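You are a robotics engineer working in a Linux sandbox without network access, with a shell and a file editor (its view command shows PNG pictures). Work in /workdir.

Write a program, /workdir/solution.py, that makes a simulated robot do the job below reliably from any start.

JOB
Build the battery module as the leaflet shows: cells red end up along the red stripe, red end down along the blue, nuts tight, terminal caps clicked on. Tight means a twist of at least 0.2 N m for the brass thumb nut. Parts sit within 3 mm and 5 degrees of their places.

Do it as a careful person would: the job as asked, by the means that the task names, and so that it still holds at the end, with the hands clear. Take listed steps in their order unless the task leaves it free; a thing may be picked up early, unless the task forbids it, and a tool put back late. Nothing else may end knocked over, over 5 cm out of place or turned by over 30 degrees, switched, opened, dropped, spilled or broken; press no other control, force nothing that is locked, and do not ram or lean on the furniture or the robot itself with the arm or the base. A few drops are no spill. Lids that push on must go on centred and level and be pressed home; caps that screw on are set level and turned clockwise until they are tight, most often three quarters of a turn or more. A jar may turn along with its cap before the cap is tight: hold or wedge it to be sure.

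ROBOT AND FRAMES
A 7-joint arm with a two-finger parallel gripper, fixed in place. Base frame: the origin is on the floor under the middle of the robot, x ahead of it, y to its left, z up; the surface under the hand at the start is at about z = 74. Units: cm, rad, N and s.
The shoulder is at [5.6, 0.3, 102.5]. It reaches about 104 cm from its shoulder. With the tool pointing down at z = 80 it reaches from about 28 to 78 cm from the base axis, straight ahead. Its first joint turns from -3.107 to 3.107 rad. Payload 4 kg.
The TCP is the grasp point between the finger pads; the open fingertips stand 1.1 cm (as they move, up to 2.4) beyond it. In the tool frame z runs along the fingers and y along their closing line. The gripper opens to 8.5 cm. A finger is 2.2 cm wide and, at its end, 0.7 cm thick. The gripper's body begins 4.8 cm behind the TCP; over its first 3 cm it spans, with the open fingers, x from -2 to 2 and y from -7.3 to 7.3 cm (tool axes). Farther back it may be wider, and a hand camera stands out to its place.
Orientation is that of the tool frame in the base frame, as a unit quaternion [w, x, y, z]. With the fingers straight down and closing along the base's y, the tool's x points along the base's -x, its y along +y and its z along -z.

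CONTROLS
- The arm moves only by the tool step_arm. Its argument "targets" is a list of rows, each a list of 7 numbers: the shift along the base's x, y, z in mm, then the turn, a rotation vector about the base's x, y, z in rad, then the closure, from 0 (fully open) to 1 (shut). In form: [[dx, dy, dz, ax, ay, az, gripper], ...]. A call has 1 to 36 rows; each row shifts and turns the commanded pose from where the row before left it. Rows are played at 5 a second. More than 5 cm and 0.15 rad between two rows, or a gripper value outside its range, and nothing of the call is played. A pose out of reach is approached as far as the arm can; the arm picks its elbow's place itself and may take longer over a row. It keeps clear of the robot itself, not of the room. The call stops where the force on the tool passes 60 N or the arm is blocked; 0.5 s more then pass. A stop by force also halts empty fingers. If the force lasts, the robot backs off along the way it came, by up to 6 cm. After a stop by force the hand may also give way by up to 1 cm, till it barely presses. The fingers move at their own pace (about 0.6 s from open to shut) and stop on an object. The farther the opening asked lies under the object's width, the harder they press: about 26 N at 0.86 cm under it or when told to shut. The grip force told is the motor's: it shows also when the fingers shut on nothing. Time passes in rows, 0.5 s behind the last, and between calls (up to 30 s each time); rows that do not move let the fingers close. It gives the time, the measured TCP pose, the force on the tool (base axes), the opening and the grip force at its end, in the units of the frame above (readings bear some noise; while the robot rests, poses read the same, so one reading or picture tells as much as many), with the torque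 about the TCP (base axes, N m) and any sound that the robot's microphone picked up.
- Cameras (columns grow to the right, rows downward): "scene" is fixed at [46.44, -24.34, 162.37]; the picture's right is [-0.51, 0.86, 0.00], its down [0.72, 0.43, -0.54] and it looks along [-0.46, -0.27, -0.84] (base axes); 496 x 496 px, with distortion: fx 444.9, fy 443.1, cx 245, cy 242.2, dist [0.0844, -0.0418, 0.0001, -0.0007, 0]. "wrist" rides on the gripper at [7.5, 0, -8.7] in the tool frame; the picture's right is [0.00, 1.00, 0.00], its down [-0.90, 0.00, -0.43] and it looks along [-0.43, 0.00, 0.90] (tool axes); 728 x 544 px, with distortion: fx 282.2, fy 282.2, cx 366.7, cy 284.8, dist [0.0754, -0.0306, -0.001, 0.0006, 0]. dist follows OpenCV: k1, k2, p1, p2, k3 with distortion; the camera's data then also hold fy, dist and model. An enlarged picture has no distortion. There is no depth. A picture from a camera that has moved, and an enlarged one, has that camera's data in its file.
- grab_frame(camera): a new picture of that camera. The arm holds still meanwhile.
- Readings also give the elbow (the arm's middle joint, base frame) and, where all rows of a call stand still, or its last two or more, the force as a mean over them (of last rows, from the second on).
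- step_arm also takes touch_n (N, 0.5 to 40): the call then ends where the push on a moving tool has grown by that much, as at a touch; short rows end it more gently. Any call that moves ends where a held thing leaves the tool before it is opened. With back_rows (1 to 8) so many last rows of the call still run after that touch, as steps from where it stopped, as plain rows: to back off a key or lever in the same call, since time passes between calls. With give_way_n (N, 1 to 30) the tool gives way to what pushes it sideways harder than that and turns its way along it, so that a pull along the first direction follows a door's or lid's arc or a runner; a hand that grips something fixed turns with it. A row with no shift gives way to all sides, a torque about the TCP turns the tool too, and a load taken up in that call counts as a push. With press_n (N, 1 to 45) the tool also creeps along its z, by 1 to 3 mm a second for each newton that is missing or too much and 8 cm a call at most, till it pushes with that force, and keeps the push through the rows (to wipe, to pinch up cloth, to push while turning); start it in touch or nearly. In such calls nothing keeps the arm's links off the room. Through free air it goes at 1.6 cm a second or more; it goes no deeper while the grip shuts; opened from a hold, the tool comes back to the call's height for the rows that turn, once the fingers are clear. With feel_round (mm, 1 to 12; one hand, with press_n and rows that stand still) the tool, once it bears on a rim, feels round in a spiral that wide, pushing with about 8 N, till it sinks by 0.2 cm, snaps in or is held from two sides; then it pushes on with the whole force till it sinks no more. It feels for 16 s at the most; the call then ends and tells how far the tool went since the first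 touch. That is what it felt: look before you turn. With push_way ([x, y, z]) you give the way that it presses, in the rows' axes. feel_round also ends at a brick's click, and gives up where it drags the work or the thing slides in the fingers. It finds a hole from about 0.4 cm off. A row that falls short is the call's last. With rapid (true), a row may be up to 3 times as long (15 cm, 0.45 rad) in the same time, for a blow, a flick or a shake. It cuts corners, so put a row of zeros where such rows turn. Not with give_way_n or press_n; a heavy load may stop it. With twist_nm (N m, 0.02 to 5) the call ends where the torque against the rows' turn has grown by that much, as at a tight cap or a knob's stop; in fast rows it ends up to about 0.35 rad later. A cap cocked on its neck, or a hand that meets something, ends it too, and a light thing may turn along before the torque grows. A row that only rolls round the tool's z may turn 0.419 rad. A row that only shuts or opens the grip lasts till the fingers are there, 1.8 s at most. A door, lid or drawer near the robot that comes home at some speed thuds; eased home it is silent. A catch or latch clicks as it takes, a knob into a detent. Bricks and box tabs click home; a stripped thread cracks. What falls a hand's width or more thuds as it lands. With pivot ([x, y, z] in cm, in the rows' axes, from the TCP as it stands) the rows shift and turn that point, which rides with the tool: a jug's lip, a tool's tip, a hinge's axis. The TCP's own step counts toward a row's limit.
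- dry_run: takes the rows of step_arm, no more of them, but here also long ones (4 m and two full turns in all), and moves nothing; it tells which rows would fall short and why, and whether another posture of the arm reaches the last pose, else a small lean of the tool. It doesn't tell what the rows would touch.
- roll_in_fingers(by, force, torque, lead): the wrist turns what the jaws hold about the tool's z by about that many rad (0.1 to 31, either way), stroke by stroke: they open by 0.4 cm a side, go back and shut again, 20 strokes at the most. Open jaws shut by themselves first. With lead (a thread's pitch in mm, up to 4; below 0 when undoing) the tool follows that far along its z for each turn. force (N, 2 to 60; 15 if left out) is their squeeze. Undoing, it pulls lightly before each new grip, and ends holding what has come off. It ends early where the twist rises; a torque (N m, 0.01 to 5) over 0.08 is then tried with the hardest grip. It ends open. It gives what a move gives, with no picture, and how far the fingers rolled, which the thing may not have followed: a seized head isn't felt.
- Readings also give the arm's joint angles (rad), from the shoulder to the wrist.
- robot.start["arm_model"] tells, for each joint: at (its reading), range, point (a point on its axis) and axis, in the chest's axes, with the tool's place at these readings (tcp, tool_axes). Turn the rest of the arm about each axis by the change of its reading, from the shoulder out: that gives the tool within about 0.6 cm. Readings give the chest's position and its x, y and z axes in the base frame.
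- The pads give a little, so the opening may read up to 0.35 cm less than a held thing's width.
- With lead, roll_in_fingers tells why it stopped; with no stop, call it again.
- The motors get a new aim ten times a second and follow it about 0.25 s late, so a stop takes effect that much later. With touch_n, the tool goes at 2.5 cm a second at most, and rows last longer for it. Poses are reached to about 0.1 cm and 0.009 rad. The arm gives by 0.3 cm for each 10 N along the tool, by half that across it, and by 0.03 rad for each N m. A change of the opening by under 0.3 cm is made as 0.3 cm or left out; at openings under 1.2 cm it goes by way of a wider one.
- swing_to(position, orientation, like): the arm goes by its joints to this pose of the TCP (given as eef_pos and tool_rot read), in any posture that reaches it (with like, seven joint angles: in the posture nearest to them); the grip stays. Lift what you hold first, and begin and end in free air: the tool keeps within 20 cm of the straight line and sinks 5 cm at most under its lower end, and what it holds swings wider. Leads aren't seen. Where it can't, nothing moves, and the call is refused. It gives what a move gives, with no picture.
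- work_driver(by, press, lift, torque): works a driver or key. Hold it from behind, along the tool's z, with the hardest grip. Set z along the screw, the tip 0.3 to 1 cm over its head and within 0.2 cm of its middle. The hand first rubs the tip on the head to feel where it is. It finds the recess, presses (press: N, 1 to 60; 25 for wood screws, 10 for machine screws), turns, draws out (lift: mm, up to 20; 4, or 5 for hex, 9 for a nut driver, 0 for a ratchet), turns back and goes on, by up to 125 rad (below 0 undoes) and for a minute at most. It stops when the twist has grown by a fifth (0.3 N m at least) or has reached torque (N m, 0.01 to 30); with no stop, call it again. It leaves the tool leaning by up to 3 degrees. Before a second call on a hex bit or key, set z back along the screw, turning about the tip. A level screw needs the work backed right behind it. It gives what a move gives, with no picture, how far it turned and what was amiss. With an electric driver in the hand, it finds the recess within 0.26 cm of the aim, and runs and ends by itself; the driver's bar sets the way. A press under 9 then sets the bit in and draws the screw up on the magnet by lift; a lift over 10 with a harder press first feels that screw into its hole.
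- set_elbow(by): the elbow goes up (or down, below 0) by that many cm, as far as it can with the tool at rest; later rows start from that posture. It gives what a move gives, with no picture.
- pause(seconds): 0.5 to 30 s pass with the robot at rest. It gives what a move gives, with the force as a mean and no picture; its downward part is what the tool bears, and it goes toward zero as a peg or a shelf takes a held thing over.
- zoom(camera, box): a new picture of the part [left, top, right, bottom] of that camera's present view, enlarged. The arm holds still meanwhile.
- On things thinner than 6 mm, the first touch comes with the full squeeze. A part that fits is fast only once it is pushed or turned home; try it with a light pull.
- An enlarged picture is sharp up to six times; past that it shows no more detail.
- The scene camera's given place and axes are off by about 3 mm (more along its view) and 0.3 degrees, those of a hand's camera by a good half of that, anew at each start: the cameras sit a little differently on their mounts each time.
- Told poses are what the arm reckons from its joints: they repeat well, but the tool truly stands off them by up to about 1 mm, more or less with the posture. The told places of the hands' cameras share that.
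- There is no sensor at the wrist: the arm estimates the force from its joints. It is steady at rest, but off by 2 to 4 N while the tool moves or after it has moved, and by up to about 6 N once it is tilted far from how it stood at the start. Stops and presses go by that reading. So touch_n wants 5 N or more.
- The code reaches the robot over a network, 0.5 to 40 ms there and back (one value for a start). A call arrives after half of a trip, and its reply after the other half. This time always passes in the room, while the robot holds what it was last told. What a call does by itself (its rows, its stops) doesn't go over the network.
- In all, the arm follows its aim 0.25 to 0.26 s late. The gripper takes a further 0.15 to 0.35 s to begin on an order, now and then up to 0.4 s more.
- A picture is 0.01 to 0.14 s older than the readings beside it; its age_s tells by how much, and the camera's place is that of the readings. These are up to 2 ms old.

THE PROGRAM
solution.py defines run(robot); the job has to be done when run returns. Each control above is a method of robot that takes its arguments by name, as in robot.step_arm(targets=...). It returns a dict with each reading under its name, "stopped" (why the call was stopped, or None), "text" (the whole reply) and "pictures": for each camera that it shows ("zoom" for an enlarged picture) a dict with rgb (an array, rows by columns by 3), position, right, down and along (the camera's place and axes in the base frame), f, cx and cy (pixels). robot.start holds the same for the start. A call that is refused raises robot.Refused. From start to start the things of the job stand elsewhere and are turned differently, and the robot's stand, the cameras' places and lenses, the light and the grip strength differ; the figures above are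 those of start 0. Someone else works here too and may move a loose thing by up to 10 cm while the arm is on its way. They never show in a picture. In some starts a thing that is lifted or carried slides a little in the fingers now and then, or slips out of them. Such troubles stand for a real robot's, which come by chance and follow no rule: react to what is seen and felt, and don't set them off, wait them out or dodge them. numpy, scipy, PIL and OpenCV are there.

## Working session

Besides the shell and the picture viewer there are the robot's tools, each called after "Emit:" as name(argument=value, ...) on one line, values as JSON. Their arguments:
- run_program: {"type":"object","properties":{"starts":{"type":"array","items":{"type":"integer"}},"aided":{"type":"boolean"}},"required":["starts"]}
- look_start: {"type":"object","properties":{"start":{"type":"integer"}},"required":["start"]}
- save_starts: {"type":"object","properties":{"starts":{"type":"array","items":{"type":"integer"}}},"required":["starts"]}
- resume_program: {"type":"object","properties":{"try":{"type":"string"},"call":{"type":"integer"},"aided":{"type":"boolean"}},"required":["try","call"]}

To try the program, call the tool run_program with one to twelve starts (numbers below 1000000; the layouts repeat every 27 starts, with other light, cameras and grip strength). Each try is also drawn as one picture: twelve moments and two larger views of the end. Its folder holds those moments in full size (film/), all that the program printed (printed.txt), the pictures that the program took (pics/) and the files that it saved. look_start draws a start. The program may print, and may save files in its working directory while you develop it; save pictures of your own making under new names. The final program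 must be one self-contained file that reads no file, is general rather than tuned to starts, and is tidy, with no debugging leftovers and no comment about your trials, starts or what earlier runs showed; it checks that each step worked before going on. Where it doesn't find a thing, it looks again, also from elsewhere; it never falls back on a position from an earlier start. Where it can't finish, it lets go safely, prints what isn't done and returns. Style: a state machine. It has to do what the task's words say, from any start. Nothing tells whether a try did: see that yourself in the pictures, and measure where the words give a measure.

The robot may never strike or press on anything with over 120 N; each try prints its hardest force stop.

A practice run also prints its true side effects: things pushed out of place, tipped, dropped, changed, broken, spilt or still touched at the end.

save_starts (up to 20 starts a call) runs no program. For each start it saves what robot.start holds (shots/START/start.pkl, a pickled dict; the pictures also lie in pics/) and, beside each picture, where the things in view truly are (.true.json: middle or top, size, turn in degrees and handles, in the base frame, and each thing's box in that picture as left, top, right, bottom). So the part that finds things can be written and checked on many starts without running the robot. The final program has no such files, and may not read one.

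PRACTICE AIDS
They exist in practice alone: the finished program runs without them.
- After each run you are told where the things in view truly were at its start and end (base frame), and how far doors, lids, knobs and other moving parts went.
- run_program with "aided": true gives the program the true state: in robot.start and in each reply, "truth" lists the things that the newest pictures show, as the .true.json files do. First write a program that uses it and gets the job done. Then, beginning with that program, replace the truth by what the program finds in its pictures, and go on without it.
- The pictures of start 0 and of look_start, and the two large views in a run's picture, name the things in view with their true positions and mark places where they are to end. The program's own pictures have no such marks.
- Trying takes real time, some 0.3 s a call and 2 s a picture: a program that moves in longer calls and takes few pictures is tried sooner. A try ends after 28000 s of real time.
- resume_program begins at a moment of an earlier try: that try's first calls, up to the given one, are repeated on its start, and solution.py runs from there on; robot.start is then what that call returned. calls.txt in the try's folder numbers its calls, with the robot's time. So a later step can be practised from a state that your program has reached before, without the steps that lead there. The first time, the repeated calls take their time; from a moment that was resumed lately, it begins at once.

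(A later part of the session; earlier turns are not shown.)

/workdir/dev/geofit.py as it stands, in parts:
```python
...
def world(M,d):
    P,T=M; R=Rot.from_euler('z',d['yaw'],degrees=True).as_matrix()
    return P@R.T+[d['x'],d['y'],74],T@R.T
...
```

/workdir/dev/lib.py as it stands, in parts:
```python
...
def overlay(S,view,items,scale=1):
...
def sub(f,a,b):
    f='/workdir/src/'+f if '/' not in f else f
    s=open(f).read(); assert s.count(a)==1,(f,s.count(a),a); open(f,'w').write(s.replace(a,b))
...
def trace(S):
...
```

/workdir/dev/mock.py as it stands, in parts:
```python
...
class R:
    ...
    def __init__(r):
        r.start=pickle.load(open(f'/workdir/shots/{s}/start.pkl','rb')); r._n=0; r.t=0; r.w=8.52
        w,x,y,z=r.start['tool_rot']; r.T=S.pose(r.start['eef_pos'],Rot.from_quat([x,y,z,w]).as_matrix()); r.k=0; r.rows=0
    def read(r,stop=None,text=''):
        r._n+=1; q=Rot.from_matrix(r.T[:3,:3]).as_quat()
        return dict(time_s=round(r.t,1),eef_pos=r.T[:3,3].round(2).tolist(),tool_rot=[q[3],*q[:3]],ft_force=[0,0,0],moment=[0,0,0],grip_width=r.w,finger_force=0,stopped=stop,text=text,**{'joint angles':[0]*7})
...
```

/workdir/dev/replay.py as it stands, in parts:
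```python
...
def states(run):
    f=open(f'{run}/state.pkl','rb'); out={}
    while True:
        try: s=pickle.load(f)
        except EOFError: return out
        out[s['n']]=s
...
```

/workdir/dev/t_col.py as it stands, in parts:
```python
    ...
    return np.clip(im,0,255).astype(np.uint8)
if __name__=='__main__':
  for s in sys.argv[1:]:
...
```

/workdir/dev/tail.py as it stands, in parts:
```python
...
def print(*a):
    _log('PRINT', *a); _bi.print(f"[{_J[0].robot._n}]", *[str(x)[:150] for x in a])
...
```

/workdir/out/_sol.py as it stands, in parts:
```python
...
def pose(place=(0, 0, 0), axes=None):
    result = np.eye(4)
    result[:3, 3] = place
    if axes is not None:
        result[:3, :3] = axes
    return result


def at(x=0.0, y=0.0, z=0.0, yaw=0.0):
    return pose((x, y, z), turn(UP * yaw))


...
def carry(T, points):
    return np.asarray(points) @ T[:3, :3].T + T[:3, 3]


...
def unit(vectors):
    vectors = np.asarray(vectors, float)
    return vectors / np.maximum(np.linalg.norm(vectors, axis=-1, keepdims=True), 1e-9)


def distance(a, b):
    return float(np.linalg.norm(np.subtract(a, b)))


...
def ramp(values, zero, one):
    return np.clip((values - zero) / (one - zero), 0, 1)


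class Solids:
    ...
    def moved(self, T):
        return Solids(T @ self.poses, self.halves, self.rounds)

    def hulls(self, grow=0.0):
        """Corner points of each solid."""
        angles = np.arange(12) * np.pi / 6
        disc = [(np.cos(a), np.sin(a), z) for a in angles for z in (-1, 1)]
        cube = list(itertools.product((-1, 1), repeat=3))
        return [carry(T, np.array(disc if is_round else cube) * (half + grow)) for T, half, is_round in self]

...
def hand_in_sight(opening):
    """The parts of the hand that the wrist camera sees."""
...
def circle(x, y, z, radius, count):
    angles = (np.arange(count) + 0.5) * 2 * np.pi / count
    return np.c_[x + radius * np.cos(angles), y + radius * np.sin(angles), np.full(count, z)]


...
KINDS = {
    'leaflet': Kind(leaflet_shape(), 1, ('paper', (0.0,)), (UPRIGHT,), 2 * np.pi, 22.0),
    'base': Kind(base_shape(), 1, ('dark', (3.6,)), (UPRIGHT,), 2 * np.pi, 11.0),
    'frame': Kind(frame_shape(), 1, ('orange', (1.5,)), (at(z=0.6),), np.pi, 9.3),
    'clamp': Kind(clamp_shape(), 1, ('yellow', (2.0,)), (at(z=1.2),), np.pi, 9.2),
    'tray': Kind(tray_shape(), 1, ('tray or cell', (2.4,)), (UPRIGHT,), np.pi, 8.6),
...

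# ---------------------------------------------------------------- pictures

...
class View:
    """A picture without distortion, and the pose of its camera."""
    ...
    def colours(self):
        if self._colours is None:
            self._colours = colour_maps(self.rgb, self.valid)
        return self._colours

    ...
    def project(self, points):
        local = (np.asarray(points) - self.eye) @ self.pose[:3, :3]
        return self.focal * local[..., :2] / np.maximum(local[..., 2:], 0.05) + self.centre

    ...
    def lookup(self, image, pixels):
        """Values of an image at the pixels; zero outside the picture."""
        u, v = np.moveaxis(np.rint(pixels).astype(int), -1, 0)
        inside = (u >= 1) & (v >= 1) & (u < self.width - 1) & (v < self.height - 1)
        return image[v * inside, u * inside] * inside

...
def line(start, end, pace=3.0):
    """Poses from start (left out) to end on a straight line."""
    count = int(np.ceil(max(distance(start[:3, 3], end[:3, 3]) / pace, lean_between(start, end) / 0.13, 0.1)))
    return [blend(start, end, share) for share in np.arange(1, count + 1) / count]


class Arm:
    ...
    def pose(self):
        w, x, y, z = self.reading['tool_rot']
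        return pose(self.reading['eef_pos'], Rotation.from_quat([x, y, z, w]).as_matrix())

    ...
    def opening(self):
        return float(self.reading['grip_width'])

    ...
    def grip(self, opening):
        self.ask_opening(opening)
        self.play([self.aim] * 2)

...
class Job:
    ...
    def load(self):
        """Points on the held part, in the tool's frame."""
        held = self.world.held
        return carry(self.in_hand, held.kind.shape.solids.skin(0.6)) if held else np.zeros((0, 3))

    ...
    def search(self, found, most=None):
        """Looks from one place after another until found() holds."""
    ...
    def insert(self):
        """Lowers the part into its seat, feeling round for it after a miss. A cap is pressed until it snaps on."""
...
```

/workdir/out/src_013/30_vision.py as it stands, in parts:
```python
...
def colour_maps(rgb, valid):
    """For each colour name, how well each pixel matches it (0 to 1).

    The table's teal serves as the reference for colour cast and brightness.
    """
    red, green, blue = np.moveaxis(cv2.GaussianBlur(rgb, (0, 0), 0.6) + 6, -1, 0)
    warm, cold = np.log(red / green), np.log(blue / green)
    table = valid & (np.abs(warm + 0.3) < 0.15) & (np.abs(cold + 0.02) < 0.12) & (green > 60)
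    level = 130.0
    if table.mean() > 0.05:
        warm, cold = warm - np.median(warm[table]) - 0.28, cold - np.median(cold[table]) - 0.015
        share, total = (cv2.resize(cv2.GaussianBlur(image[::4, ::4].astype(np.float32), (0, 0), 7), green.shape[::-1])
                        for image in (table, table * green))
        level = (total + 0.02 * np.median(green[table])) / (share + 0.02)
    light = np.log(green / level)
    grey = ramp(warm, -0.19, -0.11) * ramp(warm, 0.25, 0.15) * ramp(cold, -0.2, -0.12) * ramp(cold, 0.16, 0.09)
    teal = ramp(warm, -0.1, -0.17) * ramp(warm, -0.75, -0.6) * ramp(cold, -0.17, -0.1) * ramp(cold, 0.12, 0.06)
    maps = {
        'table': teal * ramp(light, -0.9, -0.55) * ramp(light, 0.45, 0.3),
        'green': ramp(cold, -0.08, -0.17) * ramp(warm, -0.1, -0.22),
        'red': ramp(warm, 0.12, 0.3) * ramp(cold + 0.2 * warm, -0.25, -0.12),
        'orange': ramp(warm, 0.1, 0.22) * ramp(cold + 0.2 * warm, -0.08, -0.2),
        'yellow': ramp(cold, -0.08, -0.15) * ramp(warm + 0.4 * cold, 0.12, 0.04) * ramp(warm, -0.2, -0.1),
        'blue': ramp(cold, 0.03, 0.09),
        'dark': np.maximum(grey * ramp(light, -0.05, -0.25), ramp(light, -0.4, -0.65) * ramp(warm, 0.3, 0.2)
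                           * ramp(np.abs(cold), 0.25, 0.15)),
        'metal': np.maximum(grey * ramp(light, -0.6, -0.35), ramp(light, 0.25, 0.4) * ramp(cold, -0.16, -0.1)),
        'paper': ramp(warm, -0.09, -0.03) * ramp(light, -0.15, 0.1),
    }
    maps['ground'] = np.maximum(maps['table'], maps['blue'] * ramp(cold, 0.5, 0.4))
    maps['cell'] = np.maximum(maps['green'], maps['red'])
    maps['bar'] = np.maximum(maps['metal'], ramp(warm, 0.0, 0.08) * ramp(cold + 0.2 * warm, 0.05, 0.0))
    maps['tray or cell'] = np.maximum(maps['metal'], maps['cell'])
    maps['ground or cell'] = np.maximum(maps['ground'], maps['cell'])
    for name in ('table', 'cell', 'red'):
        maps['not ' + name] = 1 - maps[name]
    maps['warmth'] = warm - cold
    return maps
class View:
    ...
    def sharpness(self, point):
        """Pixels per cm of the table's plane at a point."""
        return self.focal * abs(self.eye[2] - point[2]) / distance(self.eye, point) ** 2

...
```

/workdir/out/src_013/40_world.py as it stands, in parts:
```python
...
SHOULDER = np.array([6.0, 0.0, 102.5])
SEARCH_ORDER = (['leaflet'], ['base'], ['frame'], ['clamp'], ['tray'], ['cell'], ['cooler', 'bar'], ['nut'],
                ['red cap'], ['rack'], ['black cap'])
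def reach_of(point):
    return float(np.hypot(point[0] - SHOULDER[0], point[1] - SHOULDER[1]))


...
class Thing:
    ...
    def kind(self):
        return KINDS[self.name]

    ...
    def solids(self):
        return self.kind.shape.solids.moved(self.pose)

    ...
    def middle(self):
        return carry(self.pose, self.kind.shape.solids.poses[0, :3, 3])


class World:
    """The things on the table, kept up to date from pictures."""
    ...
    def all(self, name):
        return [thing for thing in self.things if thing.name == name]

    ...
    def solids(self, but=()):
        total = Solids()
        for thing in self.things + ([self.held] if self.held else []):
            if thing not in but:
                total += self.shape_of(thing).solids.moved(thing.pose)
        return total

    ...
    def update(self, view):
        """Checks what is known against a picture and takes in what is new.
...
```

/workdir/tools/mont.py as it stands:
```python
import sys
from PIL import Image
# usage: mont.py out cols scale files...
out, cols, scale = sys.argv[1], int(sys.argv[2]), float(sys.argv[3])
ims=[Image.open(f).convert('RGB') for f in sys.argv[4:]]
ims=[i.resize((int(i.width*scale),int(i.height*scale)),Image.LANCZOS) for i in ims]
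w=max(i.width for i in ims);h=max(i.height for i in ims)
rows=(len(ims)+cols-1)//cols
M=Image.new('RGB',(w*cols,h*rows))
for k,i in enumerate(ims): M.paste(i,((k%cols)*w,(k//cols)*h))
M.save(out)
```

```bash
cd /workdir && ls shots/13 shots/13/pics; python - <<'E'
import json,glob
for s in sorted(glob.glob('shots/*'),key=lambda s:int(s.split('/')[1])):
    f=glob.glob(s+'/pics/*wrist.true.json')[0]; t=json.load(open(f))
    t=t if isinstance(t,list) else t.get('things',t)
    print(s,len(t),end='; ')
print(); print(json.dumps(json.load(open('shots/13/pics/000_scene.true.json')))[:1500])
E
cat dev/t_survey.py
```

```text
shots/13:
pics
start.pkl

shots/13/pics:
000_scene.json
000_scene.png
000_scene.true.json
000_wrist.json
000_wrist.png
000_wrist.true.json
shots/0 16; shots/1 16; shots/2 16; shots/3 16; shots/4 16; shots/5 16; shots/6 16; shots/7 16; shots/8 16; shots/9 16; shots/10 16; shots/11 16; shots/12 16; shots/13 16; shots/27 16; shots/28 16; shots/29 16; shots/30 16; shots/31 16; shots/32 16; shots/33 16; shots/34 16; shots/35 16; shots/36 16; shots/37 16; shots/38 16; shots/39 16; shots/40 16; 
{"time_s": 0.0, "things": [{"name": "module base", "centre": [56.2, -52.7, 79.0], "size": [19.6, 10.0, 10.0], "yaw": -111.0, "tilt": 0, "foot_top_z": [74.0, 84.0], "box": [129, 208, 193, 295]}, {"name": "cooling plate", "centre": [77.6, -39.9, 75.3], "size": [10.4, 1.6, 2.6], "yaw": 11.0, "tilt": 0, "foot_top_z": [74.0, 76.6], "box": [39, 302, 94, 329]}, {"name": "upper cell frame", "centre": [37.8, -65.6, 76.8], "size": [17.6, 6.0, 3.2], "yaw": -170.0, "tilt": 0, "foot_top_z": [75.2, 78.4], "box": [194, 189, 264, 224]}, {"name": "clamp plate", "centre": [39.5, -75.0, 75.6], "size": [17.6, 5.4, 0.8], "yaw": -170.0, "tilt": 0, "foot_top_z": [75.2, 76.0], "box": [184, 168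, 251, 198]}, {"name": "round battery cell", "centre": [58.4, -26.3, 77.6], "size": [1.8, 1.8, 6.5], "yaw": -140.0, "tilt": 0, "foot_top_z": [74.4, 80.9], "box": [152, 340, 166, 359]}, {"name": "round battery cell", "centre": [55.7, -28.7, 77.6], "size": [1.8, 1.8, 6.5], "yaw": -140.0, "tilt": 0, "foot_top_z": [74.4, 80.9], "box": [166, 327, 178, 346]}, {"name": "round battery cell", "centre": [52.9, -31.0, 77.6], "size": [1.8, 1.8, 6.5], "yaw": -140.0, "tilt": 180, "foot_top_z": [74.4, 80.9], "box": [179, 315, 190, 334]}, {"name": "round battery cell", "centre": [42.5, -38.1, 77.2], "size": [1.8, 1.8, 6.5], "yaw": -123.0, "tilt": 0, "foot_top_z": [74.0, 80.5], "box": [224, 280, 233, 302]}, {"name": "round battery cell", "centre": [61.5, -30.0, 77.6], "size": [1.8, 1.8, 6.5], "yaw": -140.0, "tilt": 180, "foot_t
import sys; sys.path.insert(0,'/workdir/dev')
from lib import *
S=load('40'); trace(S)
from PIL import Image
NAMES={'module base':'base','cooling plate':'cooler','upper cell frame':'frame','clamp plate':'clamp','round battery cell':'cell','nickel bus bar':'bar','copper bus bar':'bar','red terminal cap':'red cap','black terminal cap':'black cap'}
for s in sys.argv[1:]:
    L=pickle.load(open(f'/workdir/runs/008_start{s}/log.pkl','rb'))
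    W=S.World()
    for k,i in enumerate((1,3)):
        t=time.time()
        v=S.View(L[i]['pic'],hand=hand(S,L[i])); W.update(v)
        print(s,i,round(time.time()-t,1),{n:W.missing(n) for n in S.KINDS if W.missing(n)})
        Image.fromarray(overlay(S,v,[(t.name+('v' if t.pose[2,2]<0 else ''),t.kind.shape,t.pose) for t in W.things])).save(f'/workdir/out/sv{s}_{k}.png')
    out=[]
    for t in L[0]['all']:
        c=W.all(NAMES[t['name']])
        if not c: out.append(f"{NAMES[t['name']]}:MISSING"); continue
        b=min(c,key=lambda b:S.distance(b.middle[:2],t['centre'][:2]))
        d=S.distance(b.middle[:2],t['centre'][:2]); tilt=np.degrees(np.arccos(b.pose[2,2]))
        dy=np.degrees(S.wrap(S.yaw_of(b.pose)-np.radians(t['yaw']+180*('copper' in t['name'])))) if b.kind.span else 0
        if b.name in('frame','clamp','cooler'): dy=(dy+90)%180-90
        if d>.7 or abs(dy)>2 or abs(tilt-t['tilt'])>2: out.append(f"{b.name}: d{d:.2f} yaw{dy:.0f} tilt{tilt:.0f}/{t['tilt']}")
        if b.name=='bar': out.append(f"{t['name'][:2]} {b.warmth:.2f}")
    print('   ',out)
```

Emit:
save_starts(starts=[54,55,56,57,58,59,60,61,62,63,64,65,66,67,81,82,83,84,85,86])

```text
shots/54: start.pkl, pics/000_scene.true.json, pics/000_wrist.true.json
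shots/55: start.pkl, pics/000_scene.true.json, pics/000_wrist.true.json
shots/56: start.pkl, pics/000_scene.true.json, pics/000_wrist.true.json
shots/57: start.pkl, pics/000_scene.true.json, pics/000_wrist.true.json
shots/58: start.pkl, pics/000_scene.true.json, pics/000_wrist.true.json
shots/59: start.pkl, pics/000_scene.true.json, pics/000_wrist.true.json
shots/60: start.pkl, pics/000_scene.true.json, pics/000_wrist.true.json
shots/61: start.pkl, pics/000_scene.true.json, pics/000_wrist.true.json
shots/62: start.pkl, pics/000_scene.true.json, pics/000_wrist.true.json
shots/63: start.pkl, pics/000_scene.true.json, pics/000_wrist.true.json
shots/64: start.pkl, pics/000_scene.true.json, pics/000_wrist.true.json
shots/65: start.pkl, pics/000_scene.true.json, pics/000_wrist.true.json
shots/66: start.pkl, pics/000_scene.true.json, pics/000_wrist.true.json
shots/67: start.pkl, pics/000_scene.true.json, pics/000_wrist.true.json
shots/81: start.pkl, pics/000_scene.true.json, pics/000_wrist.true.json
shots/82: start.pkl, pics/000_scene.true.json, pics/000_wrist.true.json
shots/83: start.pkl, pics/000_scene.true.json, pics/000_wrist.true.json
shots/84: start.pkl, pics/000_scene.true.json, pics/000_wrist.true.json
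shots/85: start.pkl, pics/000_scene.true.json, pics/000_wrist.true.json
shots/86: start.pkl, pics/000_scene.true.json, pics/000_wrist.true.json
```

Emit:
save_starts(starts=[87,88,89,90,91,92,93,94,108,109,110,111,112,113,114,115,116,117,118,119])

```text
shots/87: start.pkl, pics/000_scene.true.json, pics/000_wrist.true.json
shots/88: start.pkl, pics/000_scene.true.json, pics/000_wrist.true.json
shots/89: start.pkl, pics/000_scene.true.json, pics/000_wrist.true.json
shots/90: start.pkl, pics/000_scene.true.json, pics/000_wrist.true.json
shots/91: start.pkl, pics/000_scene.true.json, pics/000_wrist.true.json
shots/92: start.pkl, pics/000_scene.true.json, pics/000_wrist.true.json
shots/93: start.pkl, pics/000_scene.true.json, pics/000_wrist.true.json
shots/94: start.pkl, pics/000_scene.true.json, pics/000_wrist.true.json
shots/108: start.pkl, pics/000_scene.true.json, pics/000_wrist.true.json
shots/109: start.pkl, pics/000_scene.true.json, pics/000_wrist.true.json
shots/110: start.pkl, pics/000_scene.true.json, pics/000_wrist.true.json
shots/111: start.pkl, pics/000_scene.true.json, pics/000_wrist.true.json
shots/112: start.pkl, pics/000_scene.true.json, pics/000_wrist.true.json
shots/113: start.pkl, pics/000_scene.true.json, pics/000_wrist.true.json
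shots/114: start.pkl, pics/000_scene.true.json, pics/000_wrist.true.json
shots/115: start.pkl, pics/000_scene.true.json, pics/000_wrist.true.json
shots/116: start.pkl, pics/000_scene.true.json, pics/000_wrist.true.json
shots/117: start.pkl, pics/000_scene.true.json, pics/000_wrist.true.json
shots/118: start.pkl, pics/000_scene.true.json, pics/000_wrist.true.json
shots/119: start.pkl, pics/000_scene.true.json, pics/000_wrist.true.json
```

Emit:
save_starts(starts=[120,121,135,136,137,138,139,140,141,142,143,144,145,146,147,148,162,163,164,165])

```text
shots/120: start.pkl, pics/000_scene.true.json, pics/000_wrist.true.json
shots/121: start.pkl, pics/000_scene.true.json, pics/000_wrist.true.json
shots/135: start.pkl, pics/000_scene.true.json, pics/000_wrist.true.json
shots/136: start.pkl, pics/000_scene.true.json, pics/000_wrist.true.json
shots/137: start.pkl, pics/000_scene.true.json, pics/000_wrist.true.json
shots/138: start.pkl, pics/000_scene.true.json, pics/000_wrist.true.json
shots/139: start.pkl, pics/000_scene.true.json, pics/000_wrist.true.json
shots/140: start.pkl, pics/000_scene.true.json, pics/000_wrist.true.json
shots/141: start.pkl, pics/000_scene.true.json, pics/000_wrist.true.json
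shots/142: start.pkl, pics/000_scene.true.json, pics/000_wrist.true.json
shots/143: start.pkl, pics/000_scene.true.json, pics/000_wrist.true.json
shots/144: start.pkl, pics/000_scene.true.json, pics/000_wrist.true.json
shots/145: start.pkl, pics/000_scene.true.json, pics/000_wrist.true.json
shots/146: start.pkl, pics/000_scene.true.json, pics/000_wrist.true.json
shots/147: start.pkl, pics/000_scene.true.json, pics/000_wrist.true.json
shots/148: start.pkl, pics/000_scene.true.json, pics/000_wrist.true.json
shots/162: start.pkl, pics/000_scene.true.json, pics/000_wrist.true.json
shots/163: start.pkl, pics/000_scene.true.json, pics/000_wrist.true.json
shots/164: start.pkl, pics/000_scene.true.json, pics/000_wrist.true.json
shots/165: start.pkl, pics/000_scene.true.json, pics/000_wrist.true.json
```

```bash
cd /workdir && cat > dev/colstat.py <<'E'
import sys,json,glob; sys.path.insert(0,'/workdir/dev')
from lib import *
S=load('40')
NAMES={'module base':'base','cooling plate':'cooler','upper cell frame':'frame','clamp plate':'clamp','round battery cell':'cell','nickel bus bar':'bar','copper bus bar':'bar','red terminal cap':'red cap','black terminal cap':'black cap'}
def truth(s):
    out=[]
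    for t in json.load(open(f'/workdir/shots/{s}/pics/000_scene.true.json'))['things']:
        n=NAMES[t['name']]; T=S.at(*t['centre'][:2],t['foot_top_z'][0]+(.25 if n=='frame' and 0 else 0),np.radians(t['yaw']+180*('copper' in t['name'])))
        if t['tilt']>90: T=T@S.RED_END_DOWN
        out.append((n,t['name'],T,t))
    return out
def views(s):
    st=pickle.load(open(f'/workdir/shots/{s}/start.pkl','rb'))
    from scipy.spatial.transform import Rotation as R
    w,x,y,z=st['tool_rot']; T=S.pose(st['eef_pos'],R.from_quat([x,y,z,w]).as_matrix())
    return S.View(st['pictures']['scene']),S.View(st['pictures']['wrist'],hand=S.hand_in_sight(st['grip_width']).moved(T))
if __name__=='__main__':
  rows=[]
  for s in sorted(int(x.split('/')[-1]) for x in glob.glob('/workdir/shots/*')):
    tr=truth(s)
    for cam,v in zip('sw',views(s)):
        r=dict(s=s,cam=cam)
        m=v.colours['table']>.6
        if m.mean()<.05: continue
        r['table']=np.median(v.rgb[m],0)
        for n,full,T,t in tr:
            if n in('frame','clamp','base') or 'copper' in full:
                pts=S.KINDS[n].shape.patches[1 if n=='base' else 0][1]
                uv=v.project(S.carry(T,pts)); ok=v.lookup(v.clear,uv)
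                if ok.mean()>.7:
                    c=v.lookup(v.rgb[...,0],uv)[ok],v.lookup(v.rgb[...,1],uv)[ok],v.lookup(v.rgb[...,2],uv)[ok]
                    r[n]=np.median(c,1); r[n+'_m']={k:float(np.median(v.lookup(v.colours[k],uv)[ok])) for k in('orange','yellow','metal','red','bar')}
        rows.append(r)
  pickle.dump(rows,open('/workdir/out/colrows.pkl','wb'))
  import matplotlib; matplotlib.use('Agg'); import matplotlib.pyplot as P
  f,ax=P.subplots(1,2,figsize=(14,7))
  for n,c in(('frame','orange'),('clamp','y'),('base','gray'),('bar','r')):
    for r in rows:
        if n in r:
            t=np.log(r['table']+6); x=np.log(r[n]+6); warm=x[0]-x[1]-(t[0]-t[1])-.28; cold=x[2]-x[1]-(t[2]-t[1])-.015
            ax[0].plot(warm,cold,'o' if r['cam']=='w' else '+',color=c,ms=4); ax[1].plot(r['table'][1],r[n].max(),'o' if r['cam']=='w' else '+',color=c,ms=4)
  ax[0].set_xlim(-.3,.7); ax[0].set_ylim(-.7,.2); ax[0].grid(); P.tight_layout(); P.savefig('/workdir/out/col.png',dpi=70)
  print(len(rows),sum('frame' in r for r in rows if r['cam']=='w'))
E
python dev/colstat.py
```

```text
Traceback (most recent call last):
  File "/workdir/dev/colstat.py", line 35, in <module>
    import matplotlib; matplotlib.use('Agg'); import matplotlib.pyplot as P
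    ^^^^^^^^^^^^^^^^^
ModuleNotFoundError: No module named 'matplotlib'
```

```bash
cd /workdir && cat > dev/colplot.py <<'E'
import pickle,numpy as np,cv2
rows=pickle.load(open('/workdir/out/colrows.pkl','rb'))
im=np.full((640,1100,3),255,np.uint8)
def px(w,c): return int((w+.3)*650),int((.2-c)*650)
for w in np.arange(-.3,.71,.1): cv2.line(im,px(w,.2),px(w,-.8),(220,)*3); cv2.putText(im,f'{w:.1f}',px(w,.17),0,.35,(0,0,0))
for c in np.arange(-.7,.21,.1): cv2.line(im,px(-.3,c),px(.7,c),(220,)*3); cv2.putText(im,f'{c:.1f}',px(-.3,c),0,.35,(0,0,0))
for n,c in(('frame',(0,130,255)),('clamp',(0,170,120)),('base',(128,)*3),('bar',(0,0,220))):
    for r in rows:
        if n in r:
            t=np.log(r['table']+6); x=np.log(r[n]+6); warm=x[0]-x[1]-(t[0]-t[1])-.28; cold=x[2]-x[1]-(t[2]-t[1])-.015
            cv2.circle(im,px(warm,cold),4 if r['cam']=='w' else 2,c,-1 if r[n].max()<250 else 1)
            cv2.circle(im,(700+int(r['table'][1]*1.7),620-int(r[n][1]*2.3)),4 if r['cam']=='w' else 2,c,-1 if r[n].max()<250 else 1)
cv2.imwrite('/workdir/out/col.png',im)
print(len(rows),sum('frame' in r for r in rows if r['cam']=='w'))
g=np.array([r['table'][1] for r in rows if r['cam']=='w']); print(np.percentile(g,[0,5,25,50,75,95,100]))
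for r in sorted(rows,key=lambda r:-r['table'][1])[:12]: print(r['s'],r['cam'],*[(k,r[k].astype(int).tolist()) for k in('table','frame','clamp','base','bar') if k in r])
E
python dev/colplot.py
```

```text
176 48
[ 98.72901917 106.84928856 122.10515022 136.47987366 148.61650467
 169.97721405 185.28689575]
93 w ('table', [140, 185, 181]) ('frame', [255, 184, 113]) ('clamp', [255, 255, 243]) ('bar', [254, 238, 196])
13 w ('table', [155, 184, 173]) ('clamp', [254, 255, 227]) ('base', [161, 153, 142]) ('bar', [254, 254, 251])
10 w ('table', [134, 175, 166]) ('frame', [249, 191, 132]) ('clamp', [248, 251, 207]) ('bar', [255, 255, 250])
34 w ('table', [131, 173, 169]) ('frame', [254, 167, 93]) ('clamp', [254, 254, 201]) ('bar', [170, 103, 62])
115 w ('table', [132, 171, 163]) ('clamp', [254, 253, 227]) ('base', [197, 209, 201]) ('bar', [254, 200, 137])
82 w ('table', [125, 167, 167]) ('frame', [254, 178, 116]) ('base', [182, 187, 188]) ('bar', [192, 141, 107])
10 s ('table', [126, 167, 160]) ('frame', [251, 187, 120]) ('clamp', [252, 254, 210]) ('base', [237, 254, 250]) ('bar', [171, 118, 74])
13 s ('table', [137, 166, 155]) ('frame', [254, 189, 121]) ('clamp', [255, 254, 208]) ('base', [254, 254, 252]) ('bar', [192, 159, 112])
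118 w ('table', [126, 164, 156]) ('frame', [252, 178, 109]) ('clamp', [254, 254, 195]) ('bar', [213, 197, 175])
56 w ('table', [124, 164, 156]) ('base', [227, 229, 222]) ('bar', [254, 185, 112])
145 w ('table', [130, 163, 158]) ('bar', [242, 174, 129])
58 w ('table', [124, 163, 151]) ('frame', [250, 184, 121]) ('clamp', [253, 254, 216]) ('base', [187, 190, 178]) ('bar', [247, 189, 127])
```

View /workdir/out/col.png

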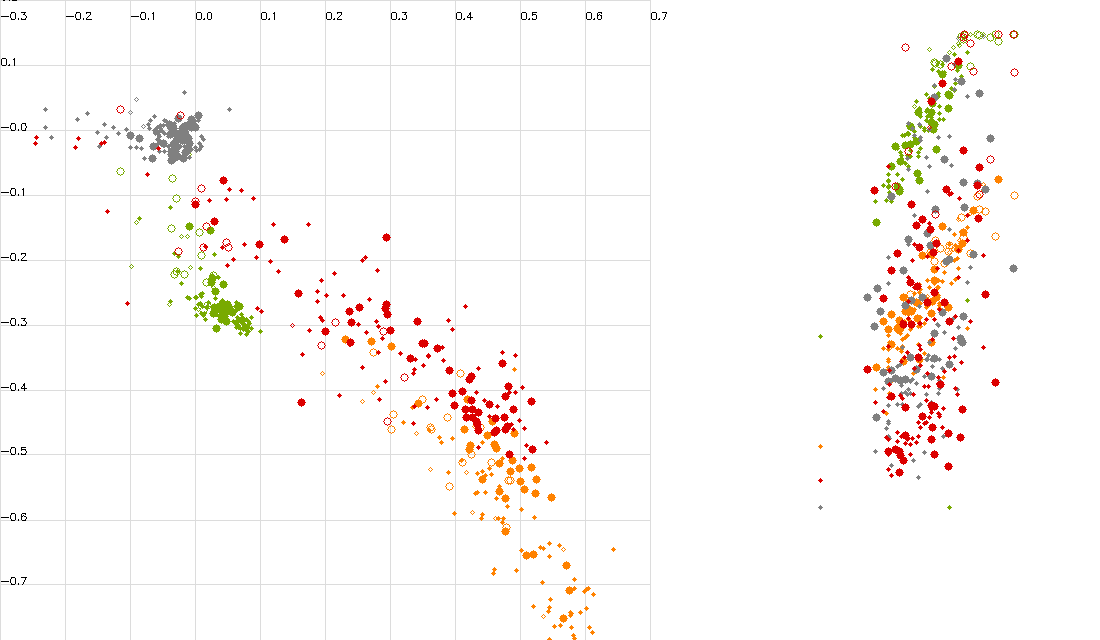

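```bash
cd /workdir && cat > dev/t_start.py <<'E'
"""detection on the start wrist pictures"""
import sys; sys.path.insert(0,'/workdir/dev')
from colstat import *
trace(S)
from multiprocessing import Pool
def one(s):
    v=views(s)[1]; W=S.World(); W.update(v); tr=truth(s); out=[]; n=0; used=set()
    for name,full,T,t in tr:
        th=S.Thing(name,T); uv=v.project(np.vstack(th.solids.hulls()))
        vis=v.lookup(v.clear,uv).mean()>.95 and v.sharpness(th.middle)>4.5
        c=[b for b in W.all(name) if S.distance(b.middle[:2],th.middle[:2])<1.3 and (b.pose[2,2]*T[2,2]>.9)]
        used|={id(b) for b in c}; n+=vis
        if vis and not c: out.append(f'miss {name}{th.middle[:2].round()}')
    out+=[f'FALSE {b.name}{b.middle[:2].round()}' for b in W.things if id(b) not in used and b.name not in('leaflet','rack','tray')]
    l=W.one('leaflet')
    if l and (S.reach_of(l.pose[:3,3])<62 or l.pose[:2,1]@S.unit(l.pose[:2,3]-S.SHOULDER[:2])<.6): out.append(f'LEAFLET {S.reach_of(l.pose[:3,3]):.0f} {l.pose[:2,1]@S.unit(l.pose[:2,3]-S.SHOULDER[:2]):.2f}')
    if len(sys.argv)>1: cv2.imwrite(f'/workdir/out/st{s}.png',overlay(S,v,[(t.name+('v' if t.pose[2,2]<0 else ''),t.kind.shape,t.pose) for t in W.things])[...,::-1])
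    return s,n,out,l and (round(S.reach_of(l.pose[:3,3])),round(l.pose[:2,1]@S.unit(l.pose[:2,3]-S.SHOULDER[:2]),2))
ss=[int(x) for x in sys.argv[1:]] or sorted(int(x.split('/')[-1]) for x in glob.glob('/workdir/shots/*'))
R=Pool(2).map(one,ss)
for s,n,out,l in R:
    if out: print(s,n,'; '.join(out).replace('. ',' ').replace('.]',']'))
print('visible',sum(r[1] for r in R),'miss',sum(o.startswith('miss') for r in R for o in r[2]),'false',sum(o.startswith('FALSE') for r in R for o in r[2]))
print(sorted({r[3] for r in R if r[3]})[::3])
E
python - <<'E'
import sys; sys.path.insert(0,'dev')
from lib import *
sub('30_vision.py',"""    red, green, blue = np.moveaxis(cv2.GaussianBlur(rgb, (0, 0), 0.6) + 6, -1, 0)
""","""    red, green, blue = np.moveaxis(cv2.GaussianBlur(rgb, (0, 0), 0.6) + 6, -1, 0)
    burnt_red, burnt = ramp(red, 250, 257), ramp(np.minimum(red, green), 250, 257)
""")
sub('30_vision.py',"""    The table's teal serves as the reference for colour cast and brightness.
""","""    The table's teal serves as the reference for colour cast and brightness. Overexposed
    pixels match every colour that may have burnt out.
""")
sub('30_vision.py',"'orange': ramp(warm, 0.1, 0.22) *","'orange': ramp(warm + 0.15 * (burnt_red - burnt), 0.1, 0.22) *")
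sub('30_vision.py',"""    maps['ground'] =""","""    for name in ('yellow', 'metal', 'paper'):
        maps[name] = np.maximum(maps[name], burnt if name == 'yellow' else burnt * ramp(cold, -0.2, -0.12))
    maps['ground'] =""")
sub('40_world.py',"['frame'], ['clamp'], ['tray']","['frame', 'clamp'], ['tray']")
E
time python dev/t_start.py
```

```text
0 4 FALSE nut[ -4 -58]
1 8 miss bar[ 57 -30]; FALSE nut[ 45 -11]; FALSE nut[54 -5]
2 5 miss bar[ 24 -58]; FALSE cell[ 57 -24]; FALSE cell[ 60 -29]; FALSE cell[ 62 -26]; FALSE cell[ 58 -21]; FALSE bar[ 54 -33]; FALSE nut[ 13 -47]; FALSE nut[ 47 -39]
3 1 FALSE nut[ 33 -36]
4 2 miss bar[ 13 -60]; FALSE bar[ 59 -39]; FALSE nut[ 39 -41]; FALSE nut[ 51 -42]; LEAFLET 88 -0.31
5 7 FALSE cell[67  2]; FALSE nut[52  1]; FALSE nut[50  5]
6 12 FALSE nut[ 40 -32]; FALSE nut[ 43 -39]
7 5 FALSE cell[50 11]; FALSE nut[52 -3]; FALSE nut[ 51 -18]
8 3 FALSE cooler[ 32 -62]; FALSE nut[ 29 -41]; FALSE nut[ 43 -26]
9 8 FALSE bar[ 44 -91]; FALSE nut[  9 -47]
10 5 FALSE nut[ 30 -45]; FALSE nut[ 27 -37]
11 2 FALSE cell[ 28 -50]; FALSE nut[ 39 -37]
12 6 FALSE cell[69 33]; FALSE nut[54 12]
13 4 miss bar[ 27 -61]; FALSE cooler[ 26 -60]; FALSE nut[ 31 -41]; FALSE nut[ 47 -41]
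27 6 miss bar[-13 -55]; FALSE nut[  3 -52]; FALSE nut[ -4 -58]
28 5 FALSE cell[47 -6]; FALSE nut[ 45 -11]; FALSE nut[54 -5]; LEAFLET 59 0.83
29 4 FALSE cell[ 30 -40]; FALSE nut[ 13 -47]; FALSE nut[ 47 -39]; LEAFLET 52 1.00
30 5 FALSE cell[ 75 -31]; FALSE nut[ 33 -37]
31 5 miss bar[ 13 -60]; FALSE bar[ 60 -37]; FALSE nut[ 51 -42]; FALSE nut[ 39 -41]; LEAFLET 90 -0.31
32 10 FALSE nut[51  5]; FALSE nut[52  1]
33 7 FALSE nut[ 40 -32]; FALSE nut[ 43 -38]; LEAFLET 83 0.10
34 2 FALSE nut[52 -3]; FALSE nut[ 51 -18]
35 8 miss bar[ 46 -34]; FALSE bar[ 47 -46]; FALSE nut[ 43 -26]; FALSE black cap[ 65 -24]
36 6 FALSE cell[ 21 -55]; FALSE cell[ -0 -40]; FALSE nut[-10 -39]; FALSE nut[  9 -47]
37 1 miss bar[  9 -56]; FALSE cell[ 58 -41]; FALSE cell[ 57 -47]; FALSE cooler[ 51 -44]; FALSE nut[ 28 -37]; FALSE nut[ 30 -45]
38 4 FALSE nut[ 28 -55]; FALSE nut[ 39 -37]
39 2 FALSE nut[47  8]; FALSE nut[54 12]
40 1 FALSE cell[ 56 -30]; FALSE cooler[ 49 -36]; FALSE nut[ 30 -41]; FALSE nut[ 47 -41]
54 5 FALSE cell[ 24 -49]; FALSE nut[  3 -52]
55 5 miss bar[ 57 -30]; FALSE cell[47 -5]; FALSE cell[67 26]; FALSE bar[79 17]; FALSE nut[ 44 -11]; FALSE nut[54 -4]; LEAFLET 93 -0.27
56 9 FALSE cooler[ 95 -37]; FALSE nut[ 47 -39]
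57 5 FALSE cell[ 48 -26]; FALSE cell[ 66 -39]; FALSE nut[ 14 -46]; FALSE nut[ 33 -36]
58 7 FALSE nut[ 39 -41]; FALSE nut[ 51 -42]
59 1 FALSE cell[66 11]; FALSE cell[65  8]; FALSE nut[52  0]; FALSE nut[50  5]
60 7 FALSE nut[ 39 -32]; FALSE nut[ 43 -39]; LEAFLET 83 -0.01
61 0 FALSE cell[51 10]; FALSE cell[73 17]; FALSE cooler[80 11]; FALSE nut[ 51 -18]; FALSE nut[52 -3]
62 3 FALSE cell[ 66 -24]; FALSE cell[ 67 -30]; FALSE cell[ 65 -33]; FALSE cooler[ 56 -35]; FALSE nut[ 29 -40]; FALSE nut[ 43 -26]
63 5 FALSE cell[ 29 -55]; FALSE cell[  1 -40]; FALSE cell[ 22 -55]; FALSE cell[ 29 -55]; FALSE cell[ -1 -40]; FALSE nut[-10 -39]; FALSE nut[  9 -47]
64 2 miss bar[  9 -56]; FALSE cooler[  8 -56]; FALSE nut[ 28 -37]; FALSE nut[ 30 -45]
65 5 miss bar[  9 -66]; FALSE cell[ 71 -34]; FALSE nut[ 28 -55]; FALSE nut[ 39 -37]; LEAFLET 36 -0.58
66 6 FALSE nut[47  8]; FALSE nut[53 12]
67 0 FALSE cell[ 43 -40]; FALSE nut[ 47 -41]; FALSE nut[ 31 -41]
81 2 FALSE cell[ 34 -67]; FALSE bar[ 61 -86]; FALSE red cap[ 30 -72]
82 6 FALSE nut[ 45 -11]; FALSE nut[54 -4]
83 7 FALSE nut[ 47 -40]
84 3 FALSE nut[ 14 -46]; FALSE nut[ 33 -36]
85 0 FALSE cell[ 66 -37]; FALSE cell[ 70 -35]; FALSE cell[ 62 -37]; FALSE cell[ 41 -28]
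86 4 miss bar[ 54 -29]; FALSE cell[42 13]; FALSE cell[69 13]; FALSE nut[50  5]; FALSE nut[52  1]
87 5 FALSE bar[ 58 -42]; FALSE nut[ 39 -32]; FALSE nut[ 43 -39]
88 9 FALSE cell[71 23]; FALSE nut[52 -3]; FALSE nut[ 51 -18]
89 4 FALSE cell[ 61 -44]; FALSE cell[ 60 -38]; FALSE nut[ 43 -26]; FALSE nut[ 29 -41]; LEAFLET 53 -0.39
90 6 FALSE cell[ 21 -44]; FALSE nut[-10 -39]; FALSE nut[  9 -47]
91 4 miss bar[  9 -56]; FALSE cell[ 37 -40]; FALSE cooler[  4 -66]; FALSE nut[ 30 -45]; FALSE nut[ 28 -37]
92 4 FALSE nut[ 39 -37]; FALSE nut[ 28 -56]
93 4 FALSE cell[47 20]; FALSE cell[72 37]; FALSE nut[54 12]; FALSE nut[48  9]
94 5 miss cell[ 59 -32]; FALSE cell[ 43 -39]; FALSE nut[ 47 -40]; FALSE nut[ 31 -40]
108 6 FALSE cell[ 35 -61]; FALSE cell[ 31 -62]; FALSE nut[ -5 -58]; FALSE nut[  3 -52]
109 7 FALSE clamp[ 75 -29]; FALSE nut[ 45 -11]; FALSE nut[54 -5]; LEAFLET 94 -0.23
110 1 FALSE cell[ 30 -40]; FALSE nut[ 13 -47]; FALSE nut[ 48 -40]
111 1 FALSE cell[ 47 -27]
112 6 miss bar[ 13 -60]; FALSE bar[ 61 -60]; FALSE nut[ 39 -41]; FALSE nut[ 51 -42]; LEAFLET 87 -0.21
113 3 FALSE nut[52 -0]; FALSE nut[51  4]
114 12 FALSE nut[ 39 -32]; FALSE nut[ 43 -39]
115 2 FALSE clamp[ 71 -35]; FALSE cell[66 14]; FALSE bar[95 37]; FALSE bar[ 62 -38]; FALSE nut[ 51 -17]; FALSE nut[52 -3]; LEAFLET 95 -0.20
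116 4 miss bar[ 46 -34]; FALSE cooler[ 35 -59]; FALSE bar[ 76 -49]; FALSE nut[ 29 -41]; FALSE nut[ 43 -26]; LEAFLET 91 -0.10
117 9 miss bar[  6 -35]; FALSE bar[ 43 -90]; FALSE bar[ 46 -93]; FALSE nut[  9 -47]
118 5 miss bar[  9 -56]; FALSE cell[ 65 -42]; FALSE cooler[  9 -56]; FALSE bar[ 27 -79]; FALSE nut[ 30 -45]; FALSE nut[ 28 -38]
119 4 FALSE cell[ 27 -49]; FALSE cooler[ 57 -34]; FALSE nut[ 28 -55]; FALSE nut[ 39 -37]
120 8 FALSE bar[90 52]; FALSE bar[94 53]; FALSE nut[47  9]; FALSE nut[54 12]; LEAFLET 94 -0.16
121 11 FALSE nut[ 47 -41]; FALSE nut[ 31 -41]
135 6 FALSE cell[ 21 -49]; FALSE nut[  3 -52]; FALSE nut[ -4 -58]
136 5 miss bar[ 57 -30]; FALSE nut[ 45 -11]; FALSE nut[54 -4]; LEAFLET 97 -0.26
137 4 FALSE nut[ 13 -47]; FALSE nut[ 47 -39]
138 6 FALSE nut[ 33 -36]
139 3 FALSE cooler[100 -30]; FALSE nut[ 39 -41]; FALSE nut[ 51 -42]
140 8 FALSE nut[50  4]; FALSE nut[52  0]
141 4 miss bar[ 25 -56]; FALSE nut[ 43 -38]; FALSE nut[ 39 -32]
142 9 miss bar[44 -5]; FALSE bar[95 39]; FALSE bar[97 36]; FALSE nut[ 51 -18]; FALSE nut[52 -3]; LEAFLET 95 -0.20
143 12 FALSE nut[ 43 -26]
144 8 miss bar[  6 -35]; FALSE bar[ 48 -86]; FALSE bar[ 43 -91]; FALSE nut[  9 -47]
145 3 FALSE nut[ 29 -45]; FALSE nut[ 27 -37]
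146 2 FALSE cell[ 59 -39]; FALSE nut[ 39 -37]; FALSE black cap[ 38 -21]
147 2 FALSE cell[69 33]; FALSE nut[54 13]; FALSE nut[48  9]; FALSE black cap[75 -1]
148 0 FALSE red cap[ 58 -42]; LEAFLET 106 -0.11
162 2 FALSE bar[ 64 -86]
163 6 FALSE cell[66 11]; FALSE nut[54 -4]; FALSE nut[ 45 -11]
164 5 FALSE cell[ 28 -41]; FALSE nut[ 47 -39]
165 6 miss bar[ 28 -44]; FALSE cell[ 76 -30]; FALSE cell[ 79 -32]; FALSE cooler[ 28 -44]; FALSE bar[ 71 -77]; FALSE nut[ 33 -36]; FALSE nut[ 14 -46]; LEAFLET 97 -0.19
visible 431 miss 23 false 258
[(36, np.float64(-0.58)), (59, np.float64(0.83)), (75, np.float64(1.0)), (78, np.float64(1.0)), (82, np.float64(0.97)), (83, np.float64(-0.01)), (83, np.float64(0.98)), (84, np.float64(0.99)), (85, np.float64(1.0)), (87, np.float64(0.97)), (88, np.float64(0.99)), (91, np.float64(-0.1)), (94, np.float64(-0.16)), (97, np.float64(-0.19))]
real	2m27.277s
user	4m50.716s
sys	0m1.203s
```

```bash
cd /workdir && sed -i "s/b.name not in('leaflet','rack','tray')/b.name not in('leaflet','rack','tray','nut')/" dev/t_start.py && TR=bar,cooler python dev/t_start.py 1 2>&1 | head -20; TR=bar,cooler python dev/t_start.py 13 2>&1 | head; python dev/t_start.py 4 142 >/dev/null; python tools/mont.py out/m.png 2 0.9 out/st1.png out/st13.png out/st4.png out/st142.png
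```

```text
     cooler new [49.1  7.4 74. ] up1.0 yaw73 col 1.03 share 1.00 sup 0.69
     cooler new [ 56.1 -29.4  74. ] up1.0 yaw79 col 1.02 share 1.00 sup 0.67
     bar new [74.  -9.9 74. ] up1.0 yaw-106 col 1.03 share 1.00 sup 0.75
     bar new [90.5  0.2 74. ] up1.0 yaw-20 col 0.49 share 1.00 sup 0.50
     bar new [49.4  8.9 74. ] up1.0 yaw74 col 1.03 share 1.00 sup 0.38
1 8 miss bar[ 57 -30]
visible 8 miss 1 false 0
[]
     cooler new [ 22.3 -48.7  74. ] up1.0 yaw102 col 1.03 share 1.00 sup 0.65
     cooler new [ 26.2 -60.3  74. ] up1.0 yaw53 col 0.88 share 1.00 sup 0.65
     bar new [ 22.8 -49.   74. ] up1.0 yaw102 col 1.03 share 1.00 sup 0.85
     bar new [ 22.8 -49.   74. ] up1.0 yaw102 col 1.03 share 1.00 sup 0.85
     bar new [ 22.8 -49.   74. ] up1.0 yaw102 col 1.03 share 1.00 sup 0.85
13 4 miss bar[ 27 -61]; FALSE cooler[ 26 -60]
visible 4 miss 1 false 1
[(88, np.float64(0.99))]
```

View /workdir/out/m.png

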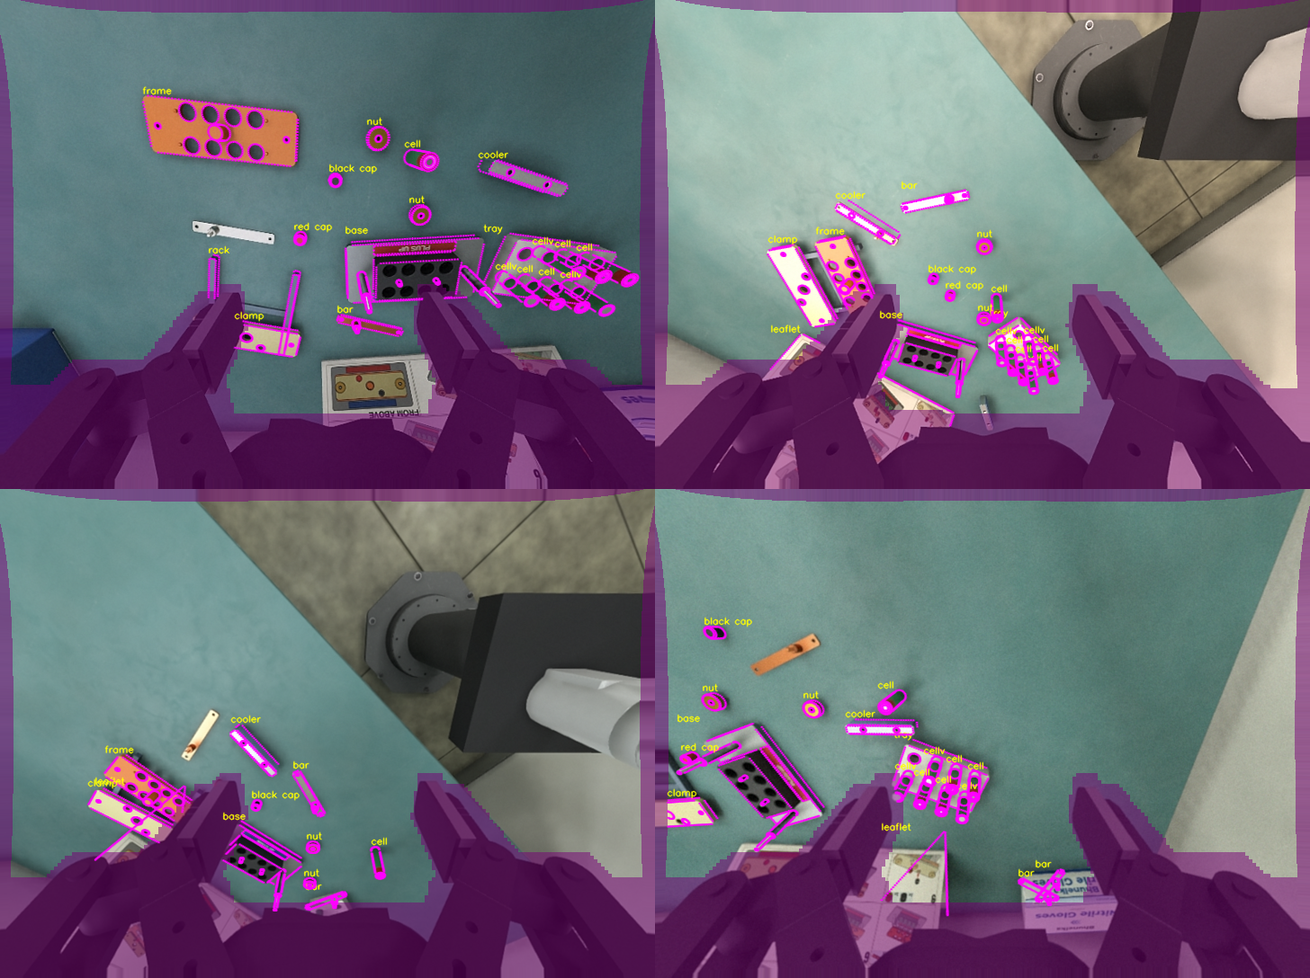

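```bash
cd /workdir
python - <<'E'
import glob,re,collections,numpy as np,sys
sys.path.insert(0,'dev')
from replay import states
sup=collections.defaultdict(list)
for r in sorted(glob.glob('runs/013_start*')):
    L=open(r+'/log.txt').read().split('\n'); st=None; first=False; miss=collections.Counter(); n=0; started=False; new=collections.Counter()
    for l in L:
        m=re.search(r'STATE (\w+)',l)
        if m: st=m.group(1); seen=set(); started|=st=='take'
        m=re.search(r'fit (\d+) (\w+(?: cap)?) sup (\S+)',l)
        if m and m.group(2)!='module' and (m.group(1)) not in seen: seen.add(m.group(1)); sup[st,m.group(2)].append(float(m.group(3)))
        m=re.search(r'update.*new (\[.*\]) missing (\{.*\})',l)
        if m and started:
            n+=1; miss.update(eval(m.group(2)).keys()); new.update(x.split('[')[0] for x in eval(m.group(1)))
    S=states(r); w=[sorted(round(t[3],2) for t in s['things'] if t[0]=='bar') for s in S.values()]; w=[x for x in w if len(x)==2]
    print(r[14:],n,dict(miss),'new',dict(new),w[-1] if w else '')
for k,v in sorted(sup.items()): 
    if k[0]!='calibrate': print(k,len(v),np.percentile(v,[0,10,50]).round(2),end=' | ')
E
```

```text
1 63 {} new {'rack': 2} [0.12, 1.04]
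11 63 {} new {'cell': 1, 'rack': 2, 'leaflet': 1} [0.1, 1.12]
12 71 {'nut': 6} new {'cell': 1, 'red cap': 2, 'nut': 1} [0.05, 0.97]
13 0 {} new {} [0.0, 0.91]
27 63 {} new {} [0.08, 1.08]
29 73 {'cell': 1} new {'cell': 4, 'cooler': 1} [0.12, 1.08]
30 60 {} new {'nut': 1, 'leaflet': 1} [0.07, 1.03]
34 58 {'bar': 10, 'cell': 2} new {'cell': 8, 'leaflet': 10, 'bar': 1} [0.09, 1.14]
4 64 {'rack': 33} new {'rack': 1, 'leaflet': 1, 'bar': 1} [0.1, 1.03]
5 63 {} new {'bar': 1, 'leaflet': 2, 'red cap': 2, 'nut': 1} [0.08, 0.92]
6 63 {'cell': 2, 'rack': 33} new {'cell': 1, 'red cap': 2, 'bar': 2, 'rack': 1} [0.1, 0.99]
8 61 {} new {'red cap': 1, 'bar': 2} [0.11, 1.02]
('align', 'bar') 20 [0.73 0.77 0.85] | ('align', 'black cap') 9 [0.6  0.61 0.75] | ('align', 'cell') 112 [0.53 0.67 0.74] | ('align', 'clamp') 12 [0.9  0.91 0.94] | ('align', 'cooler') 12 [0.86 0.86 0.9 ] | ('align', 'frame') 10 [0.9  0.91 0.92] | ('align', 'nut') 20 [0.48 0.55 0.62] | ('align', 'red cap') 9 [0.63 0.64 0.71] | ('bring', 'bar') 20 [0.72 0.73 0.87] | ('bring', 'black cap') 9 [0.81 0.86 0.88] | ('bring', 'cell') 89 [0.69 0.74 0.85] | ('bring', 'clamp') 10 [0.9  0.91 0.92] | ('bring', 'cooler') 11 [0.72 0.75 0.76] | ('bring', 'frame') 10 [0.85 0.88 0.9 ] | ('bring', 'nut') 19 [0.81 0.82 0.89] | ('bring', 'red cap') 9 [0.83 0.84 0.88] | ('set_down', 'cell') 28 [0.35 0.73 0.82] | ('set_down', 'nut') 1 [0.81 0.81 0.81] | ('take', 'bar') 21 [0.79 0.83 0.89] | ('take', 'black cap') 9 [0.79 0.83 0.87] | ('take', 'cell') 118 [0.51 0.72 0.82] | ('take', 'clamp') 10 [0.98 0.98 0.99] | ('take', 'cooler') 12 [0.12 0.72 0.76] | ('take', 'frame') 10 [0.9  0.92 0.96] | ('take', 'nut') 22 [0.09 0.75 0.82] | ('take', 'red cap') 9 [0.81 0.81 0.84] | ('verify', 'bar') 20 [0.63 0.71 0.84] | ('verify', 'base') 11 [0.66 0.69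 0.74] | ('verify', 'black cap') 9 [0.73 0.74 0.78] | ('verify', 'cell') 87 [0.42 0.5  0.68] | ('verify', 'clamp') 10 [0.83 0.85 0.89] | ('verify', 'frame') 10 [0.74 0.75 0.82] | ('verify', 'nut') 37 [0.76 0.82 0.86] | ('verify', 'red cap') 9 [0.72 0.75 0.8 ] | 
```

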